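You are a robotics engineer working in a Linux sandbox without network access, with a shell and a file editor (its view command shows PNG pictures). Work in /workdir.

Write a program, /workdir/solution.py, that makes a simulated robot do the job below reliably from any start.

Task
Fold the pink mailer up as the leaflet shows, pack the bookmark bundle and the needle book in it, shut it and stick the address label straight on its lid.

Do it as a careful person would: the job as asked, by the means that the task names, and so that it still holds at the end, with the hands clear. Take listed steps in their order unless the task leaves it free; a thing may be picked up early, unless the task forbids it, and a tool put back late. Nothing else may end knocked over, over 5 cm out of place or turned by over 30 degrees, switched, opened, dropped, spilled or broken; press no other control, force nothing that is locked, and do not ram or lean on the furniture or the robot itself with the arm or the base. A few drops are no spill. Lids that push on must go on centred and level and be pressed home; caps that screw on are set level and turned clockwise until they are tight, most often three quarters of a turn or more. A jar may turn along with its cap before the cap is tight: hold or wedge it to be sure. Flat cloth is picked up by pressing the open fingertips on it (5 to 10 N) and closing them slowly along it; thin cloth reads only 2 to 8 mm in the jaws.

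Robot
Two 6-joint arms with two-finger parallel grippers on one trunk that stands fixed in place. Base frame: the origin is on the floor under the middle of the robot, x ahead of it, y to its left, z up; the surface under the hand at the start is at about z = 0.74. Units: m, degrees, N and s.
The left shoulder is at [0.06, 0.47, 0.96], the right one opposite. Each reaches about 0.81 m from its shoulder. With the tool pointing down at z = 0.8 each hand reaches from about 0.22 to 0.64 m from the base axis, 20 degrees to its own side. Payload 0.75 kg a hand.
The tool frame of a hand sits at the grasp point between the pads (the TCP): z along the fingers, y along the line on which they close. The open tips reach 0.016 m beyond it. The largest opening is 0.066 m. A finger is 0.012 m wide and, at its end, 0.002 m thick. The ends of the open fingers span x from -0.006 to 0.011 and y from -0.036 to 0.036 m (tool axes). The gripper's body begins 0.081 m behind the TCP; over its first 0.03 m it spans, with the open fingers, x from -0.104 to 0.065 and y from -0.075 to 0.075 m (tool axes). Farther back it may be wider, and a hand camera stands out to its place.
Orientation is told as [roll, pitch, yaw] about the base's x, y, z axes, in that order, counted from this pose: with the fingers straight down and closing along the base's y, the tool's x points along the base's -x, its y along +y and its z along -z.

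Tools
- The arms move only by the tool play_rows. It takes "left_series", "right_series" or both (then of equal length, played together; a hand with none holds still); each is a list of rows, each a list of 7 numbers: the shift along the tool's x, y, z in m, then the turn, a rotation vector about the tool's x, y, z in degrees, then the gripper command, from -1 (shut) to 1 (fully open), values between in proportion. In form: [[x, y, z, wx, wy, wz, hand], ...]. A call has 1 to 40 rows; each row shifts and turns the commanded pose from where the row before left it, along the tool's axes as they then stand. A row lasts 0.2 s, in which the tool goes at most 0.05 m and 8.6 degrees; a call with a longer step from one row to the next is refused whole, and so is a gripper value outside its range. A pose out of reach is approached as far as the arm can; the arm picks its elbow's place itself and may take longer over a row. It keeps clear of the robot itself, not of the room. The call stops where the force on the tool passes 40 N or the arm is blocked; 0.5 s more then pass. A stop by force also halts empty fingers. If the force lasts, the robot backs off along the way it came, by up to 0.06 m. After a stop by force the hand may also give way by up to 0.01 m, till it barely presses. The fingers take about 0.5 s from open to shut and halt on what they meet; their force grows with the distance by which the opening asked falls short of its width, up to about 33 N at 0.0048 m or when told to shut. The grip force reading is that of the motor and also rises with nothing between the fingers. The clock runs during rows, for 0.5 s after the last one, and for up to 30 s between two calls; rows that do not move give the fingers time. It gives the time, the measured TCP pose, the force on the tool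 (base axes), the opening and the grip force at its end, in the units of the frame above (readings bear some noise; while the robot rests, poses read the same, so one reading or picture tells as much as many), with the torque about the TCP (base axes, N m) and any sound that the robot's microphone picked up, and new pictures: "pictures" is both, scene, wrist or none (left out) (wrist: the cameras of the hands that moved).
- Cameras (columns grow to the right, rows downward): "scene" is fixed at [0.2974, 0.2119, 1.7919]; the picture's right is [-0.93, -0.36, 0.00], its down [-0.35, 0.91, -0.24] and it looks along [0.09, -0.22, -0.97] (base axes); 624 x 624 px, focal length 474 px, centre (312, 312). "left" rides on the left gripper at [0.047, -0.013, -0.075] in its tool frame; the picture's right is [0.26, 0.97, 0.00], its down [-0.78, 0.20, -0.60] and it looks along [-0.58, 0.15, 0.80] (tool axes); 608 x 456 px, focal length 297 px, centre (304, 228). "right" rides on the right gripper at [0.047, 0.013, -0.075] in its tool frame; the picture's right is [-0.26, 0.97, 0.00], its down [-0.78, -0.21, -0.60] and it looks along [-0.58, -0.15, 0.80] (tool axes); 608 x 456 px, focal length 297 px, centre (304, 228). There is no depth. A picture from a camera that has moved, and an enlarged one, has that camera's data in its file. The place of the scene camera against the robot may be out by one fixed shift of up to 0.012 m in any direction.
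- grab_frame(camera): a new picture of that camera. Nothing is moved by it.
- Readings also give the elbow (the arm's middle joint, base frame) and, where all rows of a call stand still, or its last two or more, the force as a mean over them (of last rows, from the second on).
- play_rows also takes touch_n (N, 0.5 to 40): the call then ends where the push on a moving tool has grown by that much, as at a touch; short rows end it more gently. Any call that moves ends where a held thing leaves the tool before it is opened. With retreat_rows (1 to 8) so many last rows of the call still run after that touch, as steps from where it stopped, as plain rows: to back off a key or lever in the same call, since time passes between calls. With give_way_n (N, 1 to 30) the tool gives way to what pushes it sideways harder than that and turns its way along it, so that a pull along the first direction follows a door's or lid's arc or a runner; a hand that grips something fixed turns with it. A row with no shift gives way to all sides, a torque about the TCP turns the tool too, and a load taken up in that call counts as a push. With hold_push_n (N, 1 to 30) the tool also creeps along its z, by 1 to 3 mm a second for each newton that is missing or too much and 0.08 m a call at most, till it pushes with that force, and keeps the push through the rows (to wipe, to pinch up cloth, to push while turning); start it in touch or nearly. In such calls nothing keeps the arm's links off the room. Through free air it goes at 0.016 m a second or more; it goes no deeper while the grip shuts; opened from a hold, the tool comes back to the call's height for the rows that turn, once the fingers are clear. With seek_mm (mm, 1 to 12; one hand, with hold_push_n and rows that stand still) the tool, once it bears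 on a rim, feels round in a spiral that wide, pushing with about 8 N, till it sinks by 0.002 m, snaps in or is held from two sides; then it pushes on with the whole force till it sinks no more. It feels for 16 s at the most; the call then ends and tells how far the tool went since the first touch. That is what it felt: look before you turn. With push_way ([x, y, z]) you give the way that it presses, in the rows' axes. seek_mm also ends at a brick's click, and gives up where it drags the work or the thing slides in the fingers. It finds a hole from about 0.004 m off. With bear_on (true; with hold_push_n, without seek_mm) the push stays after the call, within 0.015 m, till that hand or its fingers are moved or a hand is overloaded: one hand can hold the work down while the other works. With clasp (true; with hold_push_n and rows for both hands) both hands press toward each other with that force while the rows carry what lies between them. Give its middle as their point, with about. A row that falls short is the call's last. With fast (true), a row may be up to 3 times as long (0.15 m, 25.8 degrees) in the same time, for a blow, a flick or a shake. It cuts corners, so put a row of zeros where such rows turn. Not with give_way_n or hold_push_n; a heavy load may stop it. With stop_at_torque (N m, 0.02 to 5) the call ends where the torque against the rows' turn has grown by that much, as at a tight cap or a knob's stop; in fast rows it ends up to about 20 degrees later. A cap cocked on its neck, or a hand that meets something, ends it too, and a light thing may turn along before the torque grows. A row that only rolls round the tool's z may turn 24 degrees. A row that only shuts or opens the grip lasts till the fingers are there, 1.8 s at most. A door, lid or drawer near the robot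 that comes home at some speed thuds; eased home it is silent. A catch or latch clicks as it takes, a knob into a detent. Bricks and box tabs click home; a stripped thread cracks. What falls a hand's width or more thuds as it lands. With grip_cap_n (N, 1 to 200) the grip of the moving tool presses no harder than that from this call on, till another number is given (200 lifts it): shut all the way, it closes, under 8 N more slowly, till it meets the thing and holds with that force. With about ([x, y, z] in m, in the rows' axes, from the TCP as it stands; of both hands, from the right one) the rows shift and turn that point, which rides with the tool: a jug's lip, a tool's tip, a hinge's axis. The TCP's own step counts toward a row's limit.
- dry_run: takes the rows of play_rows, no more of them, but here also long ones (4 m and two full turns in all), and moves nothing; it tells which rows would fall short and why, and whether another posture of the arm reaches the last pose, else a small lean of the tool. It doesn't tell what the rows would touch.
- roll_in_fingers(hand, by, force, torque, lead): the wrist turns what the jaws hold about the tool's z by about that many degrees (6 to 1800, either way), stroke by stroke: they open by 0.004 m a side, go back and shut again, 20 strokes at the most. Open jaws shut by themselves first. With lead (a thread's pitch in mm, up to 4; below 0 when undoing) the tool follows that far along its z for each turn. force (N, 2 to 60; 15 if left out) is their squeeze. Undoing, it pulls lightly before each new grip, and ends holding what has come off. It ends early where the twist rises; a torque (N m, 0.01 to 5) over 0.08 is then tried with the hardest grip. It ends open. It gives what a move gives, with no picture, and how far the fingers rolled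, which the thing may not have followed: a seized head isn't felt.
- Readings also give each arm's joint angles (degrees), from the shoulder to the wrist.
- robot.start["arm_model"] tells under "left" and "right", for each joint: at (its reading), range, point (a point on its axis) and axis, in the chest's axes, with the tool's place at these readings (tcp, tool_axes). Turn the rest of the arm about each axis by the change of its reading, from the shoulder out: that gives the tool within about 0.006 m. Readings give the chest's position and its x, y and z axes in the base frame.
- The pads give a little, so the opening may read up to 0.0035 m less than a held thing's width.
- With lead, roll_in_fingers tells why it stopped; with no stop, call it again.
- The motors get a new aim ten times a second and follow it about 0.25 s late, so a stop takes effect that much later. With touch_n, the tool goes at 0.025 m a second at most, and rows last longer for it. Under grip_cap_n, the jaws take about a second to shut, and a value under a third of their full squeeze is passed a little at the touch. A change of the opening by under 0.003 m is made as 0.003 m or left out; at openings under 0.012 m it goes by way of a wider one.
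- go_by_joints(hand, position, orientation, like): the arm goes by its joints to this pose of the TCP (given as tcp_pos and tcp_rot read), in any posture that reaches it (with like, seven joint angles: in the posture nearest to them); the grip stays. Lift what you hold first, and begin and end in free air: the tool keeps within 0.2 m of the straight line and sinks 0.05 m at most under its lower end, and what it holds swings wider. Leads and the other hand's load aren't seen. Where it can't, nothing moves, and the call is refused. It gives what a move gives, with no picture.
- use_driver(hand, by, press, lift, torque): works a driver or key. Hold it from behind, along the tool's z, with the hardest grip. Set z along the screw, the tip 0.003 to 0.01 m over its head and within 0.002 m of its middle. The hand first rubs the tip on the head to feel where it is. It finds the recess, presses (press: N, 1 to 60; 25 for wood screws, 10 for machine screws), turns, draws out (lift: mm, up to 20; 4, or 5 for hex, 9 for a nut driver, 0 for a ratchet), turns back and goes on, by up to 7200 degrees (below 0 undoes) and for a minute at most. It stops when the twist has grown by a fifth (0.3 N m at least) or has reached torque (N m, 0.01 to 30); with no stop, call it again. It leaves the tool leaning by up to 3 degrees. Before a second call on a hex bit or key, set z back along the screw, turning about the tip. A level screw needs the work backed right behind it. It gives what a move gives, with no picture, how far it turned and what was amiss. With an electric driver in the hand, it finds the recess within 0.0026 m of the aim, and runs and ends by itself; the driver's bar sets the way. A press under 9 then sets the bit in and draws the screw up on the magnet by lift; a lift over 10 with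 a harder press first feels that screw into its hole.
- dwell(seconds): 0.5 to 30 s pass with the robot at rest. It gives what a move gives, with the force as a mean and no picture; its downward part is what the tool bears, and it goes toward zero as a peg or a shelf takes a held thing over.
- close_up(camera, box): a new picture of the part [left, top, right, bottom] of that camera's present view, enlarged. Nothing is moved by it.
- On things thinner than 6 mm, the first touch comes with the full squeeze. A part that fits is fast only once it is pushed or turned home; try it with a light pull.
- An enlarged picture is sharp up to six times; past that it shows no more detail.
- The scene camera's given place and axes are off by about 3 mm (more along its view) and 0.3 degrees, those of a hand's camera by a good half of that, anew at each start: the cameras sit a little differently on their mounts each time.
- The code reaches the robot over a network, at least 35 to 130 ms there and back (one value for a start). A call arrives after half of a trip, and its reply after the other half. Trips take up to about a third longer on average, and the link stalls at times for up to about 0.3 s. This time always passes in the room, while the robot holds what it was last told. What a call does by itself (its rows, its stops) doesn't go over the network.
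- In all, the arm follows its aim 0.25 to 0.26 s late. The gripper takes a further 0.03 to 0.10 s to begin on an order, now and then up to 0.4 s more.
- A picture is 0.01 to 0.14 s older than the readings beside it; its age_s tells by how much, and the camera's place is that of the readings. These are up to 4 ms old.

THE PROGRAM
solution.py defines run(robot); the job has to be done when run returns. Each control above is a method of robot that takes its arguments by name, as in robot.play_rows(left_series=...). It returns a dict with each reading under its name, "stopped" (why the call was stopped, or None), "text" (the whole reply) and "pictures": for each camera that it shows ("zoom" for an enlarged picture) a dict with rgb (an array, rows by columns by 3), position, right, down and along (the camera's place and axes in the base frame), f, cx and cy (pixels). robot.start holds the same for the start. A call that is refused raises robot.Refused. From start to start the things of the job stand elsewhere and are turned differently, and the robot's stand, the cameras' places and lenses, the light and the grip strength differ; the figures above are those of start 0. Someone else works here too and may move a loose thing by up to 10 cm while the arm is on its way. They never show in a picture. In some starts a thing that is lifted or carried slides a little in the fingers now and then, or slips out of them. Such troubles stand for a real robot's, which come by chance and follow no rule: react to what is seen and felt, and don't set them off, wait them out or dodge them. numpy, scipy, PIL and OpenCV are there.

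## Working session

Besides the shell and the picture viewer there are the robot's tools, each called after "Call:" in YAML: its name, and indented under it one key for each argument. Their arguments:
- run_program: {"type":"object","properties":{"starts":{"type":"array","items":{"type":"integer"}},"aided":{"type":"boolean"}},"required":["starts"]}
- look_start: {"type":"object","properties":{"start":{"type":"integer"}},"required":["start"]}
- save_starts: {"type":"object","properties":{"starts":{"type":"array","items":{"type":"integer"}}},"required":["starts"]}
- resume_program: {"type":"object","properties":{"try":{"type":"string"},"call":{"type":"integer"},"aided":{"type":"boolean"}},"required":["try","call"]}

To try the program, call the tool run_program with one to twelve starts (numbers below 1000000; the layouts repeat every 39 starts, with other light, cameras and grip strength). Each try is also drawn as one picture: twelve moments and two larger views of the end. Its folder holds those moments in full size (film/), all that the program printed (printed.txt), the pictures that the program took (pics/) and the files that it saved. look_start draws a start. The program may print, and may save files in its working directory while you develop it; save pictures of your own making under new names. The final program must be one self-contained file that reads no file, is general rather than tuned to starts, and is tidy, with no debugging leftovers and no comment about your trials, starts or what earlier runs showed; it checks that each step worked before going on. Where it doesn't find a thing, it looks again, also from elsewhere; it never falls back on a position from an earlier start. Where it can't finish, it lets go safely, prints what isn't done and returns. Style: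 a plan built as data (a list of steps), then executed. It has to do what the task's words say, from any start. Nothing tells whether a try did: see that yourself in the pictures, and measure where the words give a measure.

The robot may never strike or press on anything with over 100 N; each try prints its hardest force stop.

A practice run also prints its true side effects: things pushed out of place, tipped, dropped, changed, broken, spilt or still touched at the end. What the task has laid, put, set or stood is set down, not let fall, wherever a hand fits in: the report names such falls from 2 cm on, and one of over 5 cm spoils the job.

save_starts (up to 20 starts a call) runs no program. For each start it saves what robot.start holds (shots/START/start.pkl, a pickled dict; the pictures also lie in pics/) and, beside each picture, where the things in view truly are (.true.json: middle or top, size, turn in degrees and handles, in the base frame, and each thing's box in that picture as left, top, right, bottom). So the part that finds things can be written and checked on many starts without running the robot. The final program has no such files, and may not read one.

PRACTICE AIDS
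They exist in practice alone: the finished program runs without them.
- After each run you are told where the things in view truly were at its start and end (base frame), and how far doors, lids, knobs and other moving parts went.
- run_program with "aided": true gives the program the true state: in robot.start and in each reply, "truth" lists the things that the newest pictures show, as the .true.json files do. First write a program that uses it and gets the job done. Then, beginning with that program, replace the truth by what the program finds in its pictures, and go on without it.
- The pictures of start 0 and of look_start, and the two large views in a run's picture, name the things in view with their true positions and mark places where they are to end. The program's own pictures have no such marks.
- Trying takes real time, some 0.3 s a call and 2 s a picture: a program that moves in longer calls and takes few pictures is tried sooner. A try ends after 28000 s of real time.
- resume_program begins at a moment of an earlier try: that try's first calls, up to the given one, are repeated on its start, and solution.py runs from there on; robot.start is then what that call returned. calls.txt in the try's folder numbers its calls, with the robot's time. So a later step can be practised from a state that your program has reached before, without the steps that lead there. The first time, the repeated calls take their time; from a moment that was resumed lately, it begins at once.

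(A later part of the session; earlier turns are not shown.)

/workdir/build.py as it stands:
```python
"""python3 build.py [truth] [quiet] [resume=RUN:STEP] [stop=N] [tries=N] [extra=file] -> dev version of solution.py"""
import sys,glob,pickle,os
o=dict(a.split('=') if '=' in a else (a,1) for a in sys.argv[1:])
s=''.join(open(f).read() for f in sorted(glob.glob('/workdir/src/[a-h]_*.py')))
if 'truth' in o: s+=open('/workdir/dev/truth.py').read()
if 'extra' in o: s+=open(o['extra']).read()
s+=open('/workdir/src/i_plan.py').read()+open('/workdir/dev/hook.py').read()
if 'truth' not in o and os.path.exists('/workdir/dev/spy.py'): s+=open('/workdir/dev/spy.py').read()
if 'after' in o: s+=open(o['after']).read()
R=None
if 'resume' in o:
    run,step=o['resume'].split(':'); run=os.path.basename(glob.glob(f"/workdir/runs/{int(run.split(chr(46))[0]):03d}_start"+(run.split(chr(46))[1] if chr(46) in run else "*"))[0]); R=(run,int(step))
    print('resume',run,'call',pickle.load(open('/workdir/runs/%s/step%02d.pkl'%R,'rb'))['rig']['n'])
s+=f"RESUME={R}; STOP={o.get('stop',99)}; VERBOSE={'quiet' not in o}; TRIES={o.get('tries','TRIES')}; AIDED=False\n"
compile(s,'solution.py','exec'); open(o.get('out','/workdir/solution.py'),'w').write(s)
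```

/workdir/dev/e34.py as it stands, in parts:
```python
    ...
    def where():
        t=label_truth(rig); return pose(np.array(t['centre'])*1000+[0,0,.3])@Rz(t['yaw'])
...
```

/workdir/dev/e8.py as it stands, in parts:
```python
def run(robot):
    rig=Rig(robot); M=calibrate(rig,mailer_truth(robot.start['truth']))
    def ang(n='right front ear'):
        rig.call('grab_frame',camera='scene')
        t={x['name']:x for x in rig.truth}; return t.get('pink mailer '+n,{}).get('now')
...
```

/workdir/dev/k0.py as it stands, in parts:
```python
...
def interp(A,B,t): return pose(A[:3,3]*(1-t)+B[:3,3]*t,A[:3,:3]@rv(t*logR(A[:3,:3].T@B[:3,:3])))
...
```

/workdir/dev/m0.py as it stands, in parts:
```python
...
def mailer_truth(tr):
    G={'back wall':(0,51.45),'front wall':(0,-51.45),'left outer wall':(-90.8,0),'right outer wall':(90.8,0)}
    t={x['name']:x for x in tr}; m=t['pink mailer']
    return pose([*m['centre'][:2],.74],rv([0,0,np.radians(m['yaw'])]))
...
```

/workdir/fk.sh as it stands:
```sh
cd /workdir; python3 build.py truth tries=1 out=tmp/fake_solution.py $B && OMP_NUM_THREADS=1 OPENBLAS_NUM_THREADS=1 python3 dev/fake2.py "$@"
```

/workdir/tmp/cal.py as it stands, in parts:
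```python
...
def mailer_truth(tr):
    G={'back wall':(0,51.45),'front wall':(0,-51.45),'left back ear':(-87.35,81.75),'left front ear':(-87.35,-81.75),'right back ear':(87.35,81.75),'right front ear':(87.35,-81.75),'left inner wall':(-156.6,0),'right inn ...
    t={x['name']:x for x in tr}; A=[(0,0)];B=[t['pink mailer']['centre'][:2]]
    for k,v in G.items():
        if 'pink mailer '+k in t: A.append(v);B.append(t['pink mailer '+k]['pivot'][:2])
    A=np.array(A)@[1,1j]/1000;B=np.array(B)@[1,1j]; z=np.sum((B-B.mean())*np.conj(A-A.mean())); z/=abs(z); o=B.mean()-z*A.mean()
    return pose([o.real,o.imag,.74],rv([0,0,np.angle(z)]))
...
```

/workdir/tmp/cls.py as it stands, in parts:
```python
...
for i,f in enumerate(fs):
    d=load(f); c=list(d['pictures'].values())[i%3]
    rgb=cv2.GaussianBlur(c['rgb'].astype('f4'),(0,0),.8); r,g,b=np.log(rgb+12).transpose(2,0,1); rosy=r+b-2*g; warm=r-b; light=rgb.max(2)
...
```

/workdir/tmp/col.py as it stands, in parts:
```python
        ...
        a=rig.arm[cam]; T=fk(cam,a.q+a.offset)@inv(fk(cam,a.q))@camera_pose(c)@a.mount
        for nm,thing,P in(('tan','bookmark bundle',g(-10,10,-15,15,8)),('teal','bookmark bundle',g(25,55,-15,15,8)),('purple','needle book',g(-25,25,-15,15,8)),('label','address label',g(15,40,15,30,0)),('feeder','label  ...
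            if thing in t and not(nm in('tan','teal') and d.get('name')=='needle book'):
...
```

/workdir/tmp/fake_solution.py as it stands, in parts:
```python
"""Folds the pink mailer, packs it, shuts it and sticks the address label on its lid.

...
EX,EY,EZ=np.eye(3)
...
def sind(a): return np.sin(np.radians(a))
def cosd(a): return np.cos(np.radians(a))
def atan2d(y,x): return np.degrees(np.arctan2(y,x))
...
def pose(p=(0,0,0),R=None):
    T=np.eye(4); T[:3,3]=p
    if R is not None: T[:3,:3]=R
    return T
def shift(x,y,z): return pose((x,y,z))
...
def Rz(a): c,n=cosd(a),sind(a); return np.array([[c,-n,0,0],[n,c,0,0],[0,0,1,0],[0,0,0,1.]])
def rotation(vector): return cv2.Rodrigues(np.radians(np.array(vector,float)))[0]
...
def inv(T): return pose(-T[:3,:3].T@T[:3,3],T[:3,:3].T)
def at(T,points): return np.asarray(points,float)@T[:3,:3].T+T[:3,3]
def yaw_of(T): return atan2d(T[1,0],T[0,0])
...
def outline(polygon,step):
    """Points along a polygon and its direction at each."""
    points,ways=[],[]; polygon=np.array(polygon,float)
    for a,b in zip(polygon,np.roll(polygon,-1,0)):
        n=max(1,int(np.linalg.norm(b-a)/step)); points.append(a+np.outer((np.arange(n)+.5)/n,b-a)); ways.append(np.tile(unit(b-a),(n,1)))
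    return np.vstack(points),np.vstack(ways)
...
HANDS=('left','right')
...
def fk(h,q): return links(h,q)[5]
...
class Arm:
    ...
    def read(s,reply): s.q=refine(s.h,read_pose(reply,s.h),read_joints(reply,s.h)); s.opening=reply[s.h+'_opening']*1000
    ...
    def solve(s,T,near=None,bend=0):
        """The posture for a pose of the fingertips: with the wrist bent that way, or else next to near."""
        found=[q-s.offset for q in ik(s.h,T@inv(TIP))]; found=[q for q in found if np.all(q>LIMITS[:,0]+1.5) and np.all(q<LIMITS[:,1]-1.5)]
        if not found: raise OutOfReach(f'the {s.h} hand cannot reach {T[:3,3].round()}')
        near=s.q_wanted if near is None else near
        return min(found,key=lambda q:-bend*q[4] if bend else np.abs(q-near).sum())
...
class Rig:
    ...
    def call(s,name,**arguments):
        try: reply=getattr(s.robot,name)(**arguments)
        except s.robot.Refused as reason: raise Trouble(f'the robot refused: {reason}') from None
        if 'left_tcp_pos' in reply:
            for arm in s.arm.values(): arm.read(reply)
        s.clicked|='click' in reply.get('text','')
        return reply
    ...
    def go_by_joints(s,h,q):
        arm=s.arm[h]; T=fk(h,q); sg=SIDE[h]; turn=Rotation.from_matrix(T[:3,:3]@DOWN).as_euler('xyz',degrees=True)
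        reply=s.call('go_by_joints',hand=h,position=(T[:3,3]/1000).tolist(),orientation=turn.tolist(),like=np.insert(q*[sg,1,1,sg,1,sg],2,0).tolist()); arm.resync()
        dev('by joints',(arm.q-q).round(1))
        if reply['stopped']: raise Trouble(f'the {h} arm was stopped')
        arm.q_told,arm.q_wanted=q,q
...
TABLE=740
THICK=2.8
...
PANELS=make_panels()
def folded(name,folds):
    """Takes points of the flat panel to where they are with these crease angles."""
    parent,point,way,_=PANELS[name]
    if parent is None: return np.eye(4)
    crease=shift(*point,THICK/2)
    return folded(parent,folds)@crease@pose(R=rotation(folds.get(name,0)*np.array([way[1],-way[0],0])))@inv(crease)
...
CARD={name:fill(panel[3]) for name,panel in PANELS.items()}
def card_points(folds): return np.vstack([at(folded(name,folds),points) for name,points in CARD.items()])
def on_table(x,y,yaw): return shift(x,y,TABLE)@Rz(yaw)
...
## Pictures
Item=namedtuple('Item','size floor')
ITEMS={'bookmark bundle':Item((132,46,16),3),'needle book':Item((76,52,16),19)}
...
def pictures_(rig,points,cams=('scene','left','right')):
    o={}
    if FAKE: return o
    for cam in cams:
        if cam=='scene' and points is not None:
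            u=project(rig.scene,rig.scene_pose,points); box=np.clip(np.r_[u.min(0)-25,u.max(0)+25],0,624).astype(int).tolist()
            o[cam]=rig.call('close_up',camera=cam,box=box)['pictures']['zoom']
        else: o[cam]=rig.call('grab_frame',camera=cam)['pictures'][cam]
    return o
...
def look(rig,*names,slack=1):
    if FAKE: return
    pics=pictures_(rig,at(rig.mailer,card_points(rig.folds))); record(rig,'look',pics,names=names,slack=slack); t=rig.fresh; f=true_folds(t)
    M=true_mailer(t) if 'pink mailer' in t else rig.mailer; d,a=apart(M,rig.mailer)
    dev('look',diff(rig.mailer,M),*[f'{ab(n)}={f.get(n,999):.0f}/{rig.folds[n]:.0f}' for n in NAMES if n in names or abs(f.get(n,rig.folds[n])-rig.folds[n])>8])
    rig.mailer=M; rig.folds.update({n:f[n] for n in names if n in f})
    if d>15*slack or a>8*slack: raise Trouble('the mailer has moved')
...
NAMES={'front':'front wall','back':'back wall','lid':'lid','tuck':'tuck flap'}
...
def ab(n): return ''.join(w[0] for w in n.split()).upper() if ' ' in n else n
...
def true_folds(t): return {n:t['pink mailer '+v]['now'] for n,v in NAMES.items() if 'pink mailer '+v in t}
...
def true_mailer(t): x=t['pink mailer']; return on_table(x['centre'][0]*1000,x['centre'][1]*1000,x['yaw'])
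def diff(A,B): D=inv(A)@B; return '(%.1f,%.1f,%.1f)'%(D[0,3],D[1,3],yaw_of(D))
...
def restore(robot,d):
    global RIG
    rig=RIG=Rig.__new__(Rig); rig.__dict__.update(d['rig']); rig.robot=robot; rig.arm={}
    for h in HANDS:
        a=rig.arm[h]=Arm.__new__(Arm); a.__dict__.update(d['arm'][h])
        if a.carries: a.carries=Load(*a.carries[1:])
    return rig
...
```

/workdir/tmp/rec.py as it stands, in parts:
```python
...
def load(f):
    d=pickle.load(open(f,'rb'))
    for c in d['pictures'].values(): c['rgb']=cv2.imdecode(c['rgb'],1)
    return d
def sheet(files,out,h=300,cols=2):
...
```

View /workdir/tmp/sheet.png

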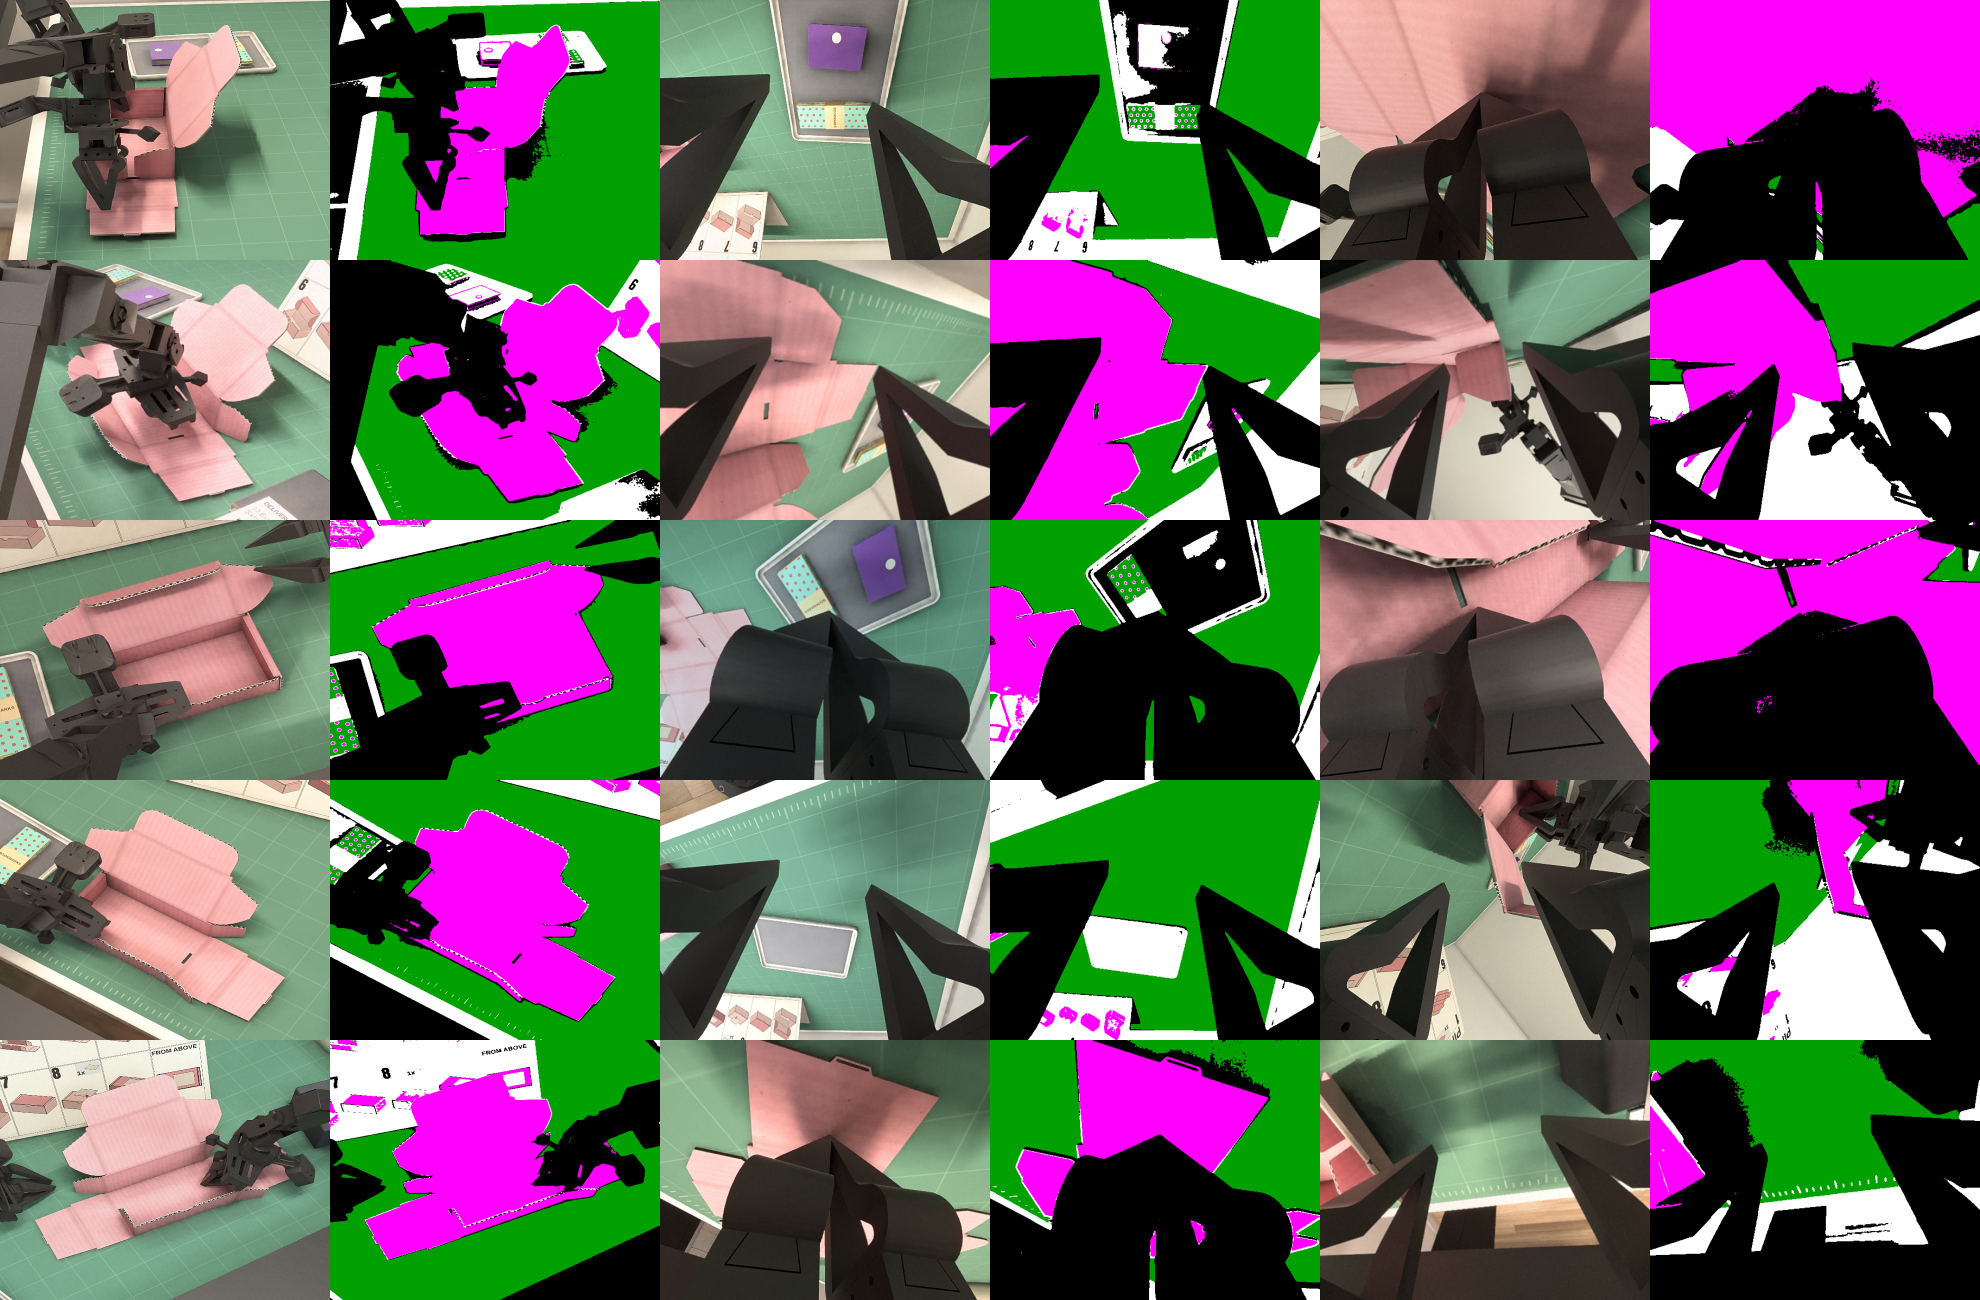

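```bash
cd /workdir; cat > src/e_vision.py <<'EOF'
## Pictures
def camera_pose(picture):
    axes=np.c_[picture['right'],picture['down'],picture['along']]; return pose(np.array(picture['position'])*1000,Rotation.from_matrix(axes).as_matrix())
def shrunk(mask,size): return cv2.erode(mask.astype('u1'),np.ones((size,size),'u1'))>0
def colour_masks(rgb):
    """Tells the colours of the job apart, after taking out the cast that the green mat shows."""
    rgb=cv2.GaussianBlur(rgb.astype('f4'),(0,0),.8); red,green,blue=np.log(rgb+12).transpose(2,0,1); light=rgb.max(2); rosy=red+blue-2*green; warm=red-blue
    mat=(rosy<-np.interp(light,[35,60,110],[.55,.3,.2]))&(green-red>.09)
    if mat.mean()>.02: warm-=np.clip(np.median(warm[mat])+.12,-.12,.12)
    pink=(rosy>np.interp(light,[40,110,160,250],[.4,.2,.12,.06]))&(warm>.2*rosy-.05); tan=(warm>.17)&(rosy<.03)&(light>95)
    white=(light>np.clip(1.25*np.median(light[mat]) if mat.any() else 0,150,225))&(np.abs(rosy)<.14)&(np.abs(warm)<.13)
    return {'pink':pink,'green':mat,'pale':(light>130)&~pink&~mat,'white':white,'tan':tan,'purple':(rosy>.35)&(warm<0)&(light>50),'dark':(light<140)&~mat&~pink,'not green':~mat,
            'bright':(tan|mat|pink)&(light>95)}
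class View:
    """A picture, the pose of its camera with the doubt about it in mm and degrees, and the borders of all that is pink."""
    def __init__(s,picture,T,doubt):
        s.T=T; s.doubt=np.repeat(doubt,3); s.f=picture['f']; s.centre=np.array([picture['cx'],picture['cy']])-.5; s.masks=colour_masks(picture['rgb']); pink=s.masks['pink']
        s.masks['mat']=shrunk(s.masks['green'],5); s.masks['solid']=shrunk(pink,3)|shrunk(s.masks['green'],3)|shrunk(s.masks['pale'],7)
        borders=cv2.findContours(pink.astype('u1'),cv2.RETR_LIST,cv2.CHAIN_APPROX_NONE)[0]; pixels=np.vstack([np.zeros((1,2),int)]+[x[::3,0] for x in borders if len(x)>90])
        down,right=np.gradient(cv2.GaussianBlur(pink.astype('f4'),(0,0),1.8)); normals=-np.stack([right,down],2)[pixels[:,1],pixels[:,0]]; sharp=np.linalg.norm(normals,axis=1)
        normals/=sharp[:,None]+1e-9; beyond=pixels[:,None]+normals[:,None]*np.arange(2,32)[:,None]; solid=s.has('solid',beyond); first=solid.argmax(1)
        good=solid.any(1)&(sharp>.09)&s.has('pink',pixels-4*normals)
        s.pixels,s.normals,s.gaps=(pixels+.8*normals)[good],normals[good],first[good]  # gaps: how wide the cut edge looks
        s.on_mat=s.has('green',beyond[np.arange(len(first)),first])[good]
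    def project(s,points,T=None):
        """The pixels of these points, and how many mm a pixel spans at each; that is 0 behind the camera."""
        local=at(inv(s.T if T is None else T),points); span=np.where(local[...,2]>15,local[...,2]/s.f,0)
        return local[...,:2]/np.maximum(span,1e-4)[...,None]+np.where(span>0,0,1e6)[...,None]+s.centre,span
    def has(s,colour,pixels):
        mask=s.masks[colour]; column,row=np.moveaxis(np.clip(pixels+.5,-1,1e4).astype(int),-1,0); inside=(pixels.min(-1)>=0)&(column<mask.shape[1])&(row<mask.shape[0])
        return mask[row*inside,column*inside]&inside
    def shows(s,colour,points): return s.has(colour,s.project(points)[0])
    def project_edges(s,points,ways,outward,T=None):
        """The pixels of points on edges, the spans of these pixels, and the normals that point out of the card."""
        pixels,span=s.project(points,T); normals=(s.project(points+.1*ways,T)[0]-pixels)[...,::-1]*[1,-1]
        normals*=np.sign((normals*(s.project(points+.1*outward,T)[0]-pixels)).sum(-1,keepdims=True))/(np.linalg.norm(normals,axis=-1,keepdims=True)+1e-9)
        return pixels,span,normals
def hand_view(arm,picture):
    mounted=inv(fk(arm.h,arm.q))@camera_pose(picture); return View(picture,fk(arm.h,arm.q+arm.offset)@mounted@arm.mount,(1,.3))
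def scene_view(rig,picture): return View(picture,rig.scene_pose,(.5,.03))
def take_views(rig,points=None,hands=HANDS):
    """New pictures from the hands and from the scene camera, which is zoomed in on the points."""
    if points is None: picture=rig.call('grab_frame',camera='scene')['pictures']['scene']
    else:
        local=at(inv(rig.scene_pose),points); pixels=local[:,:2]/local[:,2:]*rig.scene['f']+[rig.scene['cx'],rig.scene['cy']]; size=np.array(rig.scene['rgb'].shape[1::-1])
        box=np.r_[np.clip(pixels.min(0)-25,0,size-110),np.clip(pixels.max(0)+25,110,size)]; picture=rig.call('close_up',camera='scene',box=box.astype(int).tolist())['pictures']['zoom']
    return [scene_view(rig,picture)]+[hand_view(rig.arm[h],rig.call('grab_frame',camera=h)['pictures'][h]) for h in hands]
## Seeing the mailer
NAMED=list(PANELS)
def lineage(name): return [] if name is None else [*lineage(PANELS[name][0]),name]
CARRIES=np.array([[a in lineage(b) for b in NAMED] for a in NAMED])  # which panels turn with each crease
def panel_edges():
    """Points along all edges, the way along and the way out at each, its panel, and whether it lies on a crease."""
    parts=[]
    for number,(name,(_,hinge,way,polygon)) in enumerate(PANELS.items()):
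        points,ways=outline(polygon,2.5); outward=ways[:,::-1]*[1,-1]*np.sign(cv2.contourArea(np.array(polygon,'f4'),True))
        def on_crease(hinge,way): return (np.abs((points-hinge)@way)<1.5)&(np.abs(ways@way)<.1)
        own=~np.any([on_crease(*panel[1:3]) for panel in PANELS.values() if panel[0]==name]+[np.zeros(len(points),bool)],0); zero=np.zeros(len(points))
        parts.append(np.c_[points,zero+THICK/2,ways,zero,outward,zero,zero+number,on_crease(hinge,way) if way else zero][own])
    parts=np.vstack(parts); return parts[:,:3],parts[:,3:6],parts[:,6:9],parts[:,9].astype(int),parts[:,10]>0
EDGE,EDGE_WAY,EDGE_OUT,EDGE_PANEL,ON_CREASE=panel_edges()
PARENT=np.array([NAMED.index(panel[0] or 'base') for panel in PANELS.values()])
def panel_map():
    chart=np.full((600,600),255,'u1')
    for number,panel in enumerate(PANELS.values()): cv2.fillPoly(chart,[np.round(np.array(panel[3])+300).astype('i4')],number)
    return chart
PANEL_MAP=panel_map()
def panel_frames(M,folds): return np.array([M@folded(name,folds) for name in NAMED])
def visible_edges(frames,eye):
    """The edges that an eye sees: which ones they are, their points, ways along and ways out."""
    R,origin=frames[:,:3,:3],frames[:,:3,3]; eyes=np.einsum('pji,pj->pi',R,eye-origin)-THICK/2*EZ; facing=np.sign(eyes[:,2])
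    face=EDGE+np.outer(facing[EDGE_PANEL]*~ON_CREASE,THICK/2*EZ); points,ways,outward=[np.einsum('nij,nj->ni',R[EDGE_PANEL],x) for x in(face,EDGE_WAY,EDGE_OUT)]; points+=origin[EDGE_PANEL]
    rays=(points-eye)@R; share=-eyes[:,2:]/np.where(np.abs(rays[...,2])>1e-6,rays[...,2],1e-6); column,row=np.moveaxis(np.clip(eyes[:,None,:2]+share[...,None]*rays[...,:2]+300.5,0,599).astype(int),-1,0)
    panels=np.arange(len(frames))[:,None]; hidden=(PANEL_MAP[row,column]==panels)&(panels!=EDGE_PANEL)&(share>0)&((1-share)*np.linalg.norm(points-eye,axis=1)>2.5)
    seen=np.flatnonzero(~hidden.any(0)&(~ON_CREASE|(facing!=facing[PARENT])[EDGE_PANEL]))
    return seen,points[seen],ways[seen],outward[seen]
Match=namedtuple('Match','miss near length panel slope')
def match(view,T,frames,reach):
    """Pairs the pink borders of a view with the edges of the model.

    For each border point: how far it misses its edge, whether it is near enough to count, the length of border that it
    stands for, its panel, and how the miss grows with a shift and a turn of that panel.
    """
    seen,points,ways,outward=visible_edges(frames,T[:3,3]); pixels,span,normals=view.project_edges(points,ways,outward,T); weight=2*reach/max(np.median(span),.15)+6
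    distance,pair=cKDTree(np.c_[pixels,weight*normals]).query(np.c_[view.pixels,weight*view.normals]); span,normals,points=span[pair],normals[pair],points[pair]
    miss=((pixels[pair]-view.pixels)*normals).sum(1)*span+THICK/2*ON_CREASE[seen[pair]]
    near=(span>0)&(distance*span<2*reach+3*span+2)&((normals*view.normals).sum(1)>.7)&(view.gaps*span<THICK+4*span+.5)
    slope=np.c_[normals,-((pixels[pair]-view.centre)*normals).sum(1)/view.f]@T[:3,:3].T
    return Match(miss,near,np.minimum(3*span,3),EDGE_PANEL[seen[pair]],np.c_[slope,np.radians(np.cross(points,slope))])
def turn_about(point,axis): return np.r_[np.radians(np.cross(point,axis)),axis]
def disturbed(T,x): return pose(T[:3,3]+x[:3],rotation(x[3:])@T[:3,:3])
Fit=namedtuple('Fit','mailer folds cameras covariance explained stray')
def fit_mailer(views,M,folds,doubt,start=12):
    """Moves and folds the model till its edges lie on the borders in the views; doubt is that of x, y, yaw and each crease."""
    doubt=np.r_[doubt,*[view.doubt for view in views]]; x=np.zeros(len(doubt)); n=len(NAMED)+2
    for reach in[*np.geomspace(start,1,int(3*np.log(start))+2),1,1]:
        mailer=shift(*x[:2],0)@M@Rz(x[2]); angles={**folds,**{name:folds[name]+turn for name,turn in zip(NAMED[1:],x[3:])}}; frames=panel_frames(mailer,angles)
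        cameras=[disturbed(view.T,change) for view,change in zip(views,x[n:].reshape(-1,6))]; matches=[match(view,T,frames,reach) for view,T in zip(views,cameras)]
        motions=[np.r_[EX,0,0,0],np.r_[EY,0,0,0],turn_about(mailer[:3,3],EZ)]
        motions+=[turn_about(at(F,(*hinge,THICK/2)),F[:3,:2]@[way[1],-way[0]]) for F,(_,hinge,way,_) in zip(frames[1:],list(PANELS.values())[1:])]
        weight=np.diag(doubt**-2.); pull=weight@x
        for i,(m,T) in enumerate(zip(matches,cameras)):
            J=np.zeros((len(m.miss),len(x))); J[:,:n]=m.slope@np.transpose(motions)*CARRIES[[0,0,*range(len(NAMED))]][:,m.panel].T
            J[:,n+6*i:n+6*i+6]=-m.slope@np.transpose([np.r_[axis,0,0,0] for axis in np.eye(3)]+[turn_about(T[:3,3],axis) for axis in np.eye(3)])
            w=m.near*m.length/12/max(reach/2,.7)**2/(1+(m.miss/reach/1.5)**2)**2; weight+=J.T@(w[:,None]*J); pull+=J.T@(w*m.miss)
        x-=np.linalg.solve(weight,pull)
    explained=stray=0
    for view,m in zip(views,matches):
        fits=m.near&(np.abs(m.miss)<2); explained+=m.length@fits; stray+=m.length@(view.on_mat&(view.gaps<4)&~fits)
    return Fit(mailer,angles,cameras,np.linalg.inv(weight),explained,stray)
def search_crease(views,M,folds,name):
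    """The angle at which the card beyond a crease best meets the borders that the rest leaves over, and avoids the bare mat."""
    number=NAMED.index(name); frames=panel_frames(M,folds); carried=CARRIES[number]; angles=np.arange(-75 if 'ear' in name or name=='lid' else -4,166,3.)
    turns=np.array([M@folded(name,{**folds,name:angle})@inv(frames[number]) for angle in angles]); edges=np.flatnonzero(carried[EDGE_PANEL]&~ON_CREASE)[::2]
    points,ways,outward=[np.einsum('aij,njk,nk->ani',turns[:,:3,:3],frames[EDGE_PANEL[edges],:3,:3],x[edges],optimize=True) for x in(EDGE,EDGE_WAY,EDGE_OUT)]
    points+=np.array([at(T,frames[EDGE_PANEL[edges],:3,3]) for T in turns]); card=np.vstack([at(F,CARD[n][::3]) for F,n,moves in zip(frames,NAMED,carried) if moves]); card=np.array([at(T,card) for T in turns])
    score=-np.minimum(np.abs(angles-folds[name])/8,4)-(card[...,2]<TABLE-3).sum(1)
    for view in views:
        m=match(view,view.T,frames,2); free=~(m.near&(np.abs(m.miss)<2.5)&~carried[m.panel]); pixels,span,normals=view.project_edges(points,ways,outward)
        distance,pair=cKDTree(np.vstack([view.pixels[free],(-1e3,-1e3)])).query(pixels,distance_upper_bound=40); partner=np.vstack([view.normals[free],np.zeros((2,2))])[pair]
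        score+=(np.clip(1.3-np.minimum(distance,99)*span/4,0,1)*((partner*normals).sum(-1)>.9)).sum(1)-view.shows('mat',card).sum(1)
    return angles[np.argmax(score)]
def grid_around(T,*steps):
    """Poses on a grid of shifts and turns about T; steps gives the extent and the pitch for x, y and yaw."""
    x,y,yaw=np.array(np.meshgrid(*[np.arange(-(extent//pitch),extent//pitch+1)*pitch for extent,pitch in steps])).reshape(3,-1)
    grid=np.tile(np.eye(4),(len(x),1,1)); grid[:,0,0]=grid[:,1,1]=cosd(yaw); grid[:,1,0]=sind(yaw); grid[:,0,1]=-sind(yaw); grid[:,0,3]=x; grid[:,1,3]=y
    return T@grid
def placed(poses,points): return points@poses[:,:3,:3].transpose(0,2,1)+poses[:,None,:3,3]
def search_mailer(views,M,folds,extent,turn):
    """The pose near M at which the card covers most pink and least mat."""
    card=card_points(folds)[::12]
    for steps in([(extent,16)]*2+[(turn,8)],[(16,5)]*2+[(8,2.5)]):
        poses=grid_around(M,*steps); points=placed(poses,card); score=0
        for view in views: pixels=view.project(points)[0]; score+=view.has('pink',pixels).sum(1)-2*view.has('mat',pixels).sum(1)
        M=poses[np.argmax(score)]
    return M
def worth(fit): return fit.explained-fit.stray
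def see_mailer(views,M,folds,names,slack):
    """The fit next to what is expected; if that leaves borders over, the best one of wider searches."""
    def doubt(names): return [8*slack,8*slack,4*slack]+[15 if name in names else 5 for name in NAMED[1:]]
    def refolded(fit,names):
        angles=dict(fit.folds)
        for name in names: angles[name]=search_crease(views,fit.mailer,angles,name)
        changed=[name for name in names if abs(angles[name]-fit.folds[name])>4]
        return max(fit,fit_mailer(views,fit.mailer,{**fit.folds,**{name:angles[name] for name in changed}},doubt(changed),6),key=worth) if changed else fit
    fit=refolded(fit_mailer(views,M,folds,doubt(names),6+4*slack),names)
    if not is_clean(fit):
        elsewhere=fit_mailer(views,search_mailer(views,M,folds,130,40),folds,doubt(names)); fit=max(fit,refolded(elsewhere,names),key=worth)
    if not is_clean(fit): fit=refolded(fit,NAMED[1:])
    return fit
def is_clean(fit): return fit.stray<.12*fit.explained
Item=namedtuple('Item','size floor')
ITEMS={'bookmark bundle':Item((132,46,16),3),'needle book':Item((76,52,16),19)}
def project(picture,T,points):
    d=(points-T[:3,3])@T[:3,:3]; return d[...,:2]/np.maximum(d[...,2:],1)*picture['f']+[picture['cx']-.5,picture['cy']-.5]
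EOF
cat > tmp/vt.py <<'EOF'
import sys,os; os.environ['OMP_NUM_THREADS']=os.environ['OPENBLAS_NUM_THREADS']='1'; sys.path.insert(0,'/workdir/tmp'); from rec import load
import glob,pickle,numpy as np,subprocess,time,cv2
cv2.setNumThreads(1); np.set_printoptions(suppress=True,linewidth=170,precision=1)
subprocess.run(['python3','/workdir/build.py','out=/workdir/tmp/vt_solution.py']+([] if os.path.exists('/workdir/src/ea_find.py') else ['truth']))
G={}; exec(compile(open('/workdir/tmp/vt_solution.py').read(),'/workdir/tmp/vt_solution.py','exec'),G); globals().update({k:v for k,v in G.items() if k[0]!='_'})
def rec(f):
    d=load(f); rig=restore(None,d); rig.scene['rgb']=np.zeros((624,624,3),'u1'); return rig,d
def views_of(rig,d): return [scene_view(rig,c) if n=='scene' else hand_view(rig.arm[n],c) for n,c in d['pictures'].items()]
def tstate(rig):
    """true pose (refined from the panels' middles) and angles"""
    t=rig.fresh; f=true_folds(t)
    if 'pink mailer' not in t: return None,f
    M=true_mailer(t)
    for a,b in(('left outer wall','right outer wall'),('left front ear','right front ear')):
        a,b=t.get('pink mailer '+a),t.get('pink mailer '+b)
        if a and b and abs(a['now']-b['now'])<1:
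            v=np.subtract(b['centre'],a['centre']); return on_table(M[0,3],M[1,3],(yaw_of(M)+2*atan2d(v[1],v[0]))/3),f
    return M,f
def draw(views,d,fit,h=456):
    out=[]; frames=panel_frames(fit.mailer,fit.folds)
    for v,c,T in zip(views,d['pictures'].values(),fit.cameras):
        im=(c['rgb'][...,::-1]*.7).astype('u1').copy(); seen,P,W,O=visible_edges(frames,T[:3,3]); u,s=v.project(P,T); m=match(v,T,frames,1)
        for p in u[(s>0)&(np.abs(u).max(1)<1e4)]: cv2.circle(im,tuple(p.round().astype(int).tolist()),1,(255,255,0),-1)
        for p,ok,g in zip(v.pixels,m.near&(np.abs(m.miss)<2),v.on_mat&(v.gaps<4)): cv2.circle(im,tuple(p.round().astype(int).tolist()),1,(0,255,255) if ok else (0,0,255) if g else (255,0,0),-1)
        out.append(cv2.resize(im,None,fx=h/im.shape[0],fy=h/im.shape[0],interpolation=cv2.INTER_AREA))
    out=np.hstack(out); return np.pad(out,((0,0),(0,max(0,4*h-out.shape[1])),(0,0)))[:,:4*h]
def scene_cal(run):
    f=f'/workdir/tmp/cal_{run}.pkl'
    if not os.path.exists(f):
        rig,d=rec(glob.glob(f'/workdir/runs/{run}/rec_*_things.pkl')[0]); v=View(d['pictures']['scene'],rig.scene_pose,(8,.4))
        fit=fit_mailer([v],rig.mailer,rig.folds,[.01]*19,25); pickle.dump(fit.cameras[0],open(f,'wb')); print(run,'cal',(inv(rig.scene_pose)@fit.cameras[0])[:3,3],round(fit.explained),round(fit.stray))
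    return pickle.load(open(f,'rb'))
EOF
cat > tmp/v1.py <<'EOF'
from vt import *
run=sys.argv[1]; S=scene_cal(run); ims=[]
for n in sys.argv[2:]:
    rig,d=rec(glob.glob(f'/workdir/runs/{run}/rec_{int(n):04d}_*')[0]); rig.scene_pose=S; t=time.time(); V=views_of(rig,d); t1=time.time()
    fit=see_mailer(V,rig.mailer,rig.folds,d['names'],d['slack']); M,f=tstate(rig)
    print(n,d['names'],M is not None and diff(M,fit.mailer),round(fit.explained),round(fit.stray),'%.2f %.2f'%(t1-t,time.time()-t1),*[f'{ab(k)}={fit.folds[k]:.0f}/{v:.0f}' for k,v in f.items() if abs(fit.folds[k]-v)>3 or k in d['names']])
    ims.append(draw(V,d,fit,400))
cv2.imwrite('/workdir/tmp/sheet.png',np.vstack(ims))
EOF
cd tmp; python3 v1.py 079_start12 137 251 443 642
```

```text
079_start12 cal [ 5.7 -5.8  5.1] 1266 17
137 ('back',) (-0.1,-0.0,0.1) 1661 35 0.08 0.09 back=25/25 LFE=-7/0 LBE=10/0
251 ('front',) (0.7,-0.2,-0.1) 1450 72 0.07 0.08 RBE=-22/-33
443 ('front', 'R front ear') (-0.6,1.0,0.3) 1098 133 0.07 0.76 front=89/88 back=92/88 lid=-41/-33 RFE=-13/-13 LBE=-75/89 LI=6/90
642 ('lid', 'R wing') (-3.5,0.5,0.3) 1258 23 0.07 0.10 RI=88/92 RW=94/94 LT=91/96 LI=90/85
```

View /workdir/tmp/sheet.png

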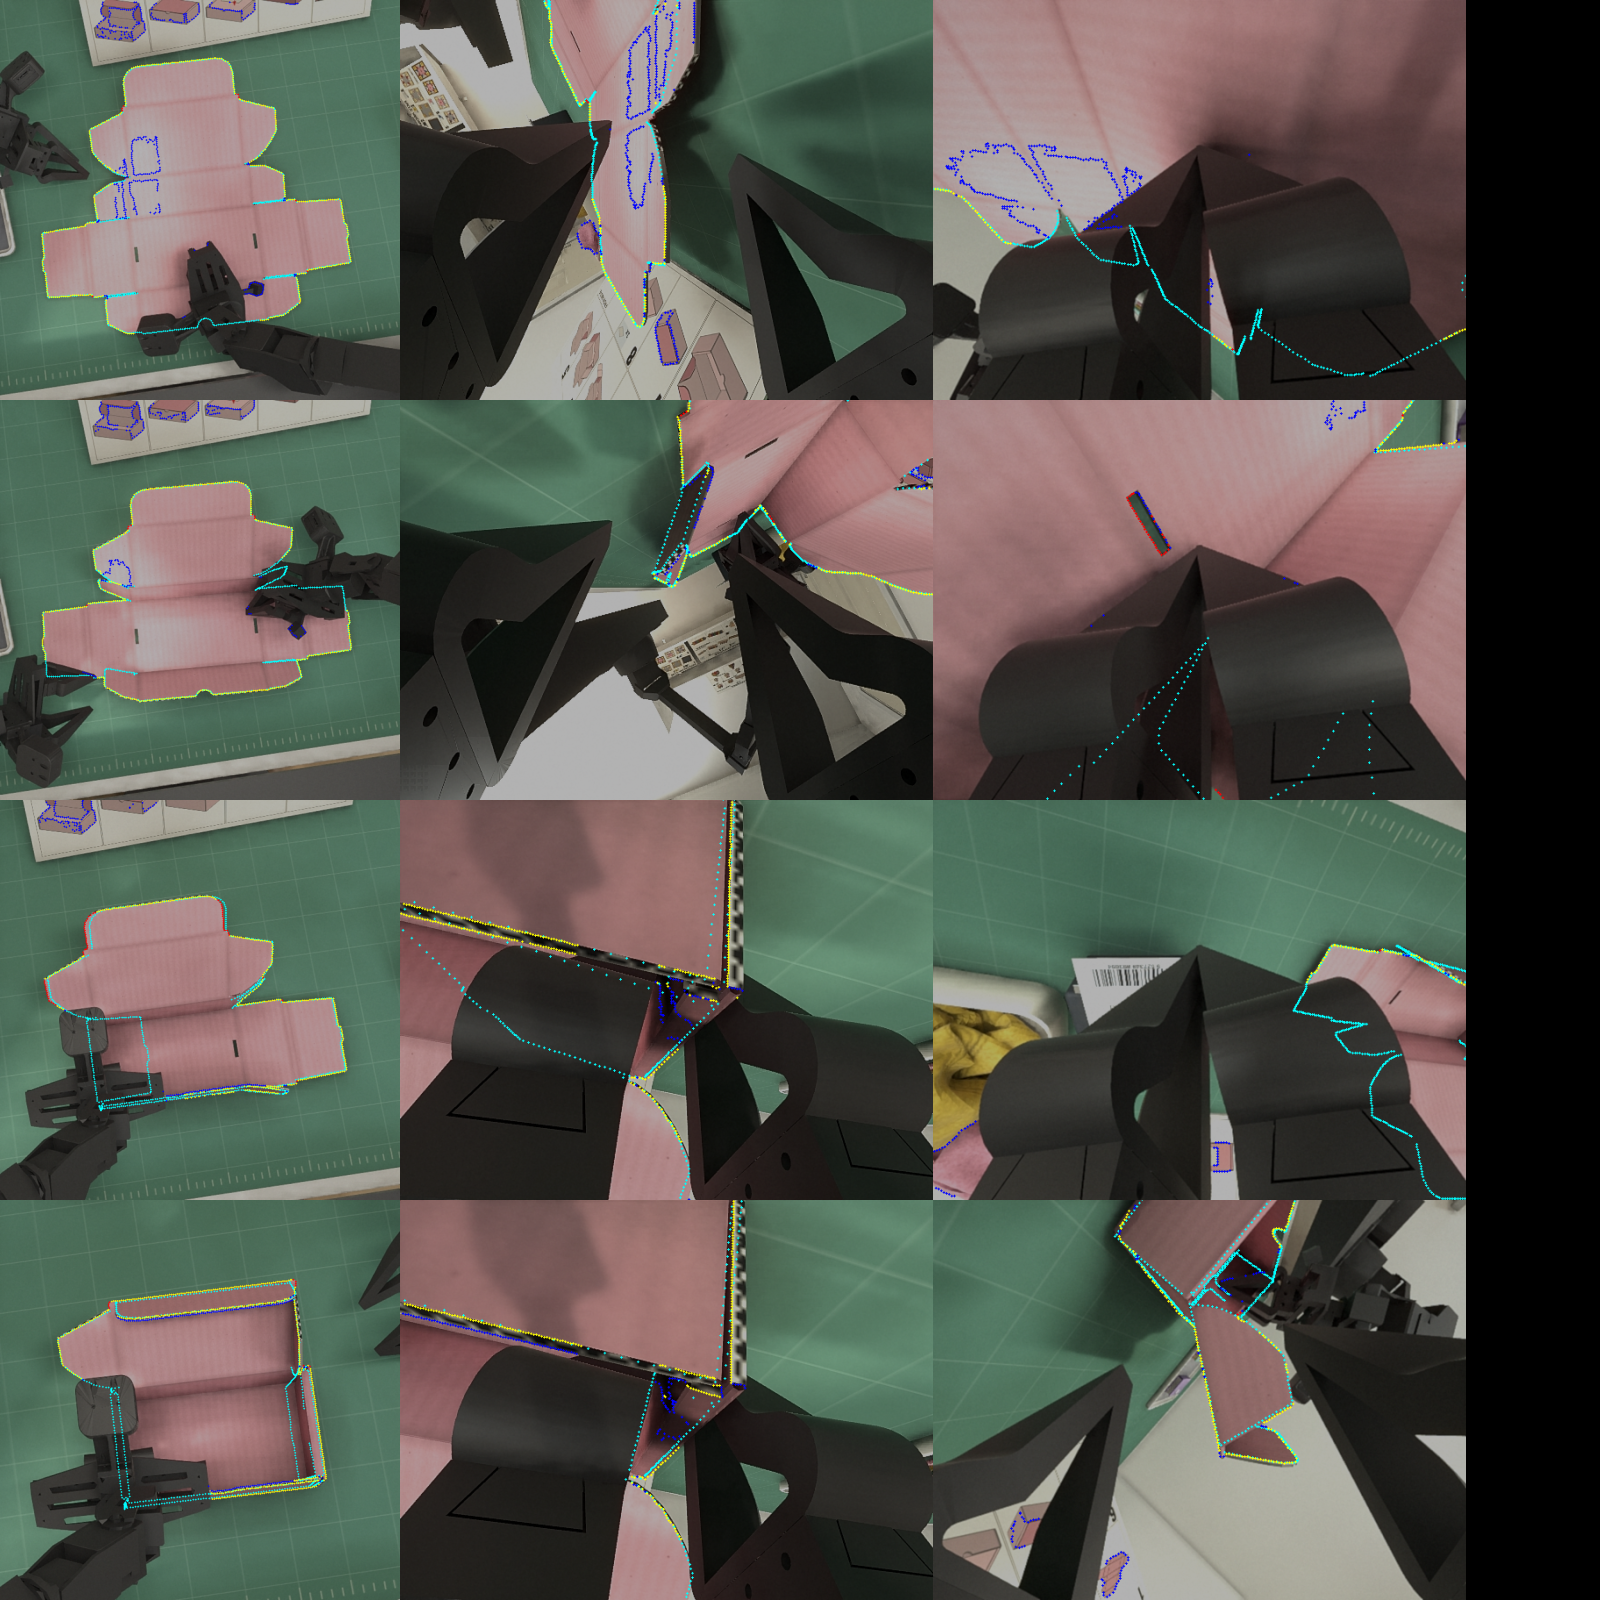

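```bash
cd /workdir/tmp; cat > v2.py <<'EOF'
from vt import *
for n in(334,443,523,642,745):
    rig,d=rec(glob.glob(f'/workdir/runs/079_start12/rec_{int(n):04d}_*')[0]); t=rig.fresh; M,f=tstate(rig); print(n,{k:v for k,v in t['pink mailer'].items() if k not in('name','box')})
    print('  ',*[f"{ab(k)}{at(inv(M),np.array(t['pink mailer '+v]['centre'])*1000)}" for k,v in NAMES.items() if 'pink mailer '+v in t and k in('lid','tuck','R outer','L outer','back','front')])
EOF
python3 v2.py
```

```text
334 {'centre': [0.377, -0.039, 0.741], 'size': [0.181, 0.103, 0.003], 'yaw': -94.0, 'tilt': 0, 'foot_top_z': [0.74, 0.743]}
   front[ -0.3 -53.2  31. ] back[ 0.1 56.1 31. ] RO[120.3   0.5   2. ] LO[-120.3    0.5    2. ]
443 {'centre': [0.372, -0.02, 0.745], 'size': [0.181, 0.103, 0.003], 'yaw': -91.0, 'tilt': 2, 'foot_top_z': [0.74, 0.75]}
   front[ -1.1 -52.   34. ] back[-0.9 53.  34. ] lid[ -4.4  81.9 105. ] LO[-92.    0.4  31. ]
523 {'centre': [0.37, -0.016, 0.745], 'size': [0.181, 0.103, 0.003], 'yaw': -92.0, 'tilt': 2, 'foot_top_z': [0.74, 0.75]}
   front[ -1.  -52.1  34. ] back[-1. 52. 34.] RO[121.1  -0.4   9. ] LO[-92.   -0.5  31. ]
642 {'centre': [0.37, -0.014, 0.745], 'size': [0.181, 0.103, 0.003], 'yaw': -92.0, 'tilt': 2, 'foot_top_z': [0.74, 0.749]}
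   front[ -1.3 -51.1  34. ] back[-1.7 52.  34. ] RO[90.  0. 38.] LO[-92.   -0.1  31. ]
745 {'centre': [0.366, -0.002, 0.741], 'size': [0.181, 0.103, 0.003], 'yaw': -79.0, 'tilt': 0, 'foot_top_z': [0.74, 0.743]}
   RO[91.6  0.1 31. ] LO[-90.4   0.7  31. ]
```

```bash
cd /workdir/tmp; cat > v3.py <<'EOF'
import pickle,glob,collections,sys
sys.path.insert(0,'/workdir/tmp')
for run in sorted(glob.glob('/workdir/runs/079_*')):
    o=collections.OrderedDict()
    for f in sorted(glob.glob(run+'/rec_*look.pkl')):
        d=pickle.load(open(f,'rb')); t=d['rig']['fresh'].get('pink mailer')
        if t: o.setdefault(''.join(h[0] for h,a in d['arm'].items() if a['holds']=='wall') or '-'+d['rig']['step'][:7].replace(' ','_'),[]).append(round((t['foot_top_z'][1]-.743)*1000))
    print(run[-7:],*[k+':'+(''.join('%x'%min(15,max(x,0)) for x in v)) for k,v in o.items() if max(v)>1])
EOF
python3 v3.py
```

```text
start10 -raise_t:00000000000000f100000000000 -stand_t:000000000000000200000 l:887777688765557763344444543555 r:665777
start12 -stand_t:000000000000400000 l:77655556656776887333544454666 r:666776
start17 -stand_t:000000000000400000 l:667777788712244442256444444555 r:76566
start21 -stand_t:000000000000500000 l:556666655522244443000000000111 r:66466
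start28 -stand_t:000000000000200000 l:6666666665555768883335333443333 r:553444
start33 -stand_t:000000000000200000 l:99977777764598a9762334444564666 r:55455
start36 -stand_t:000000000000500000 l:6663333333224566320000000110000 r:110002
_start5 -stand_t:000000000000000300000 l:55677775553333554111222222444 r:786777
```

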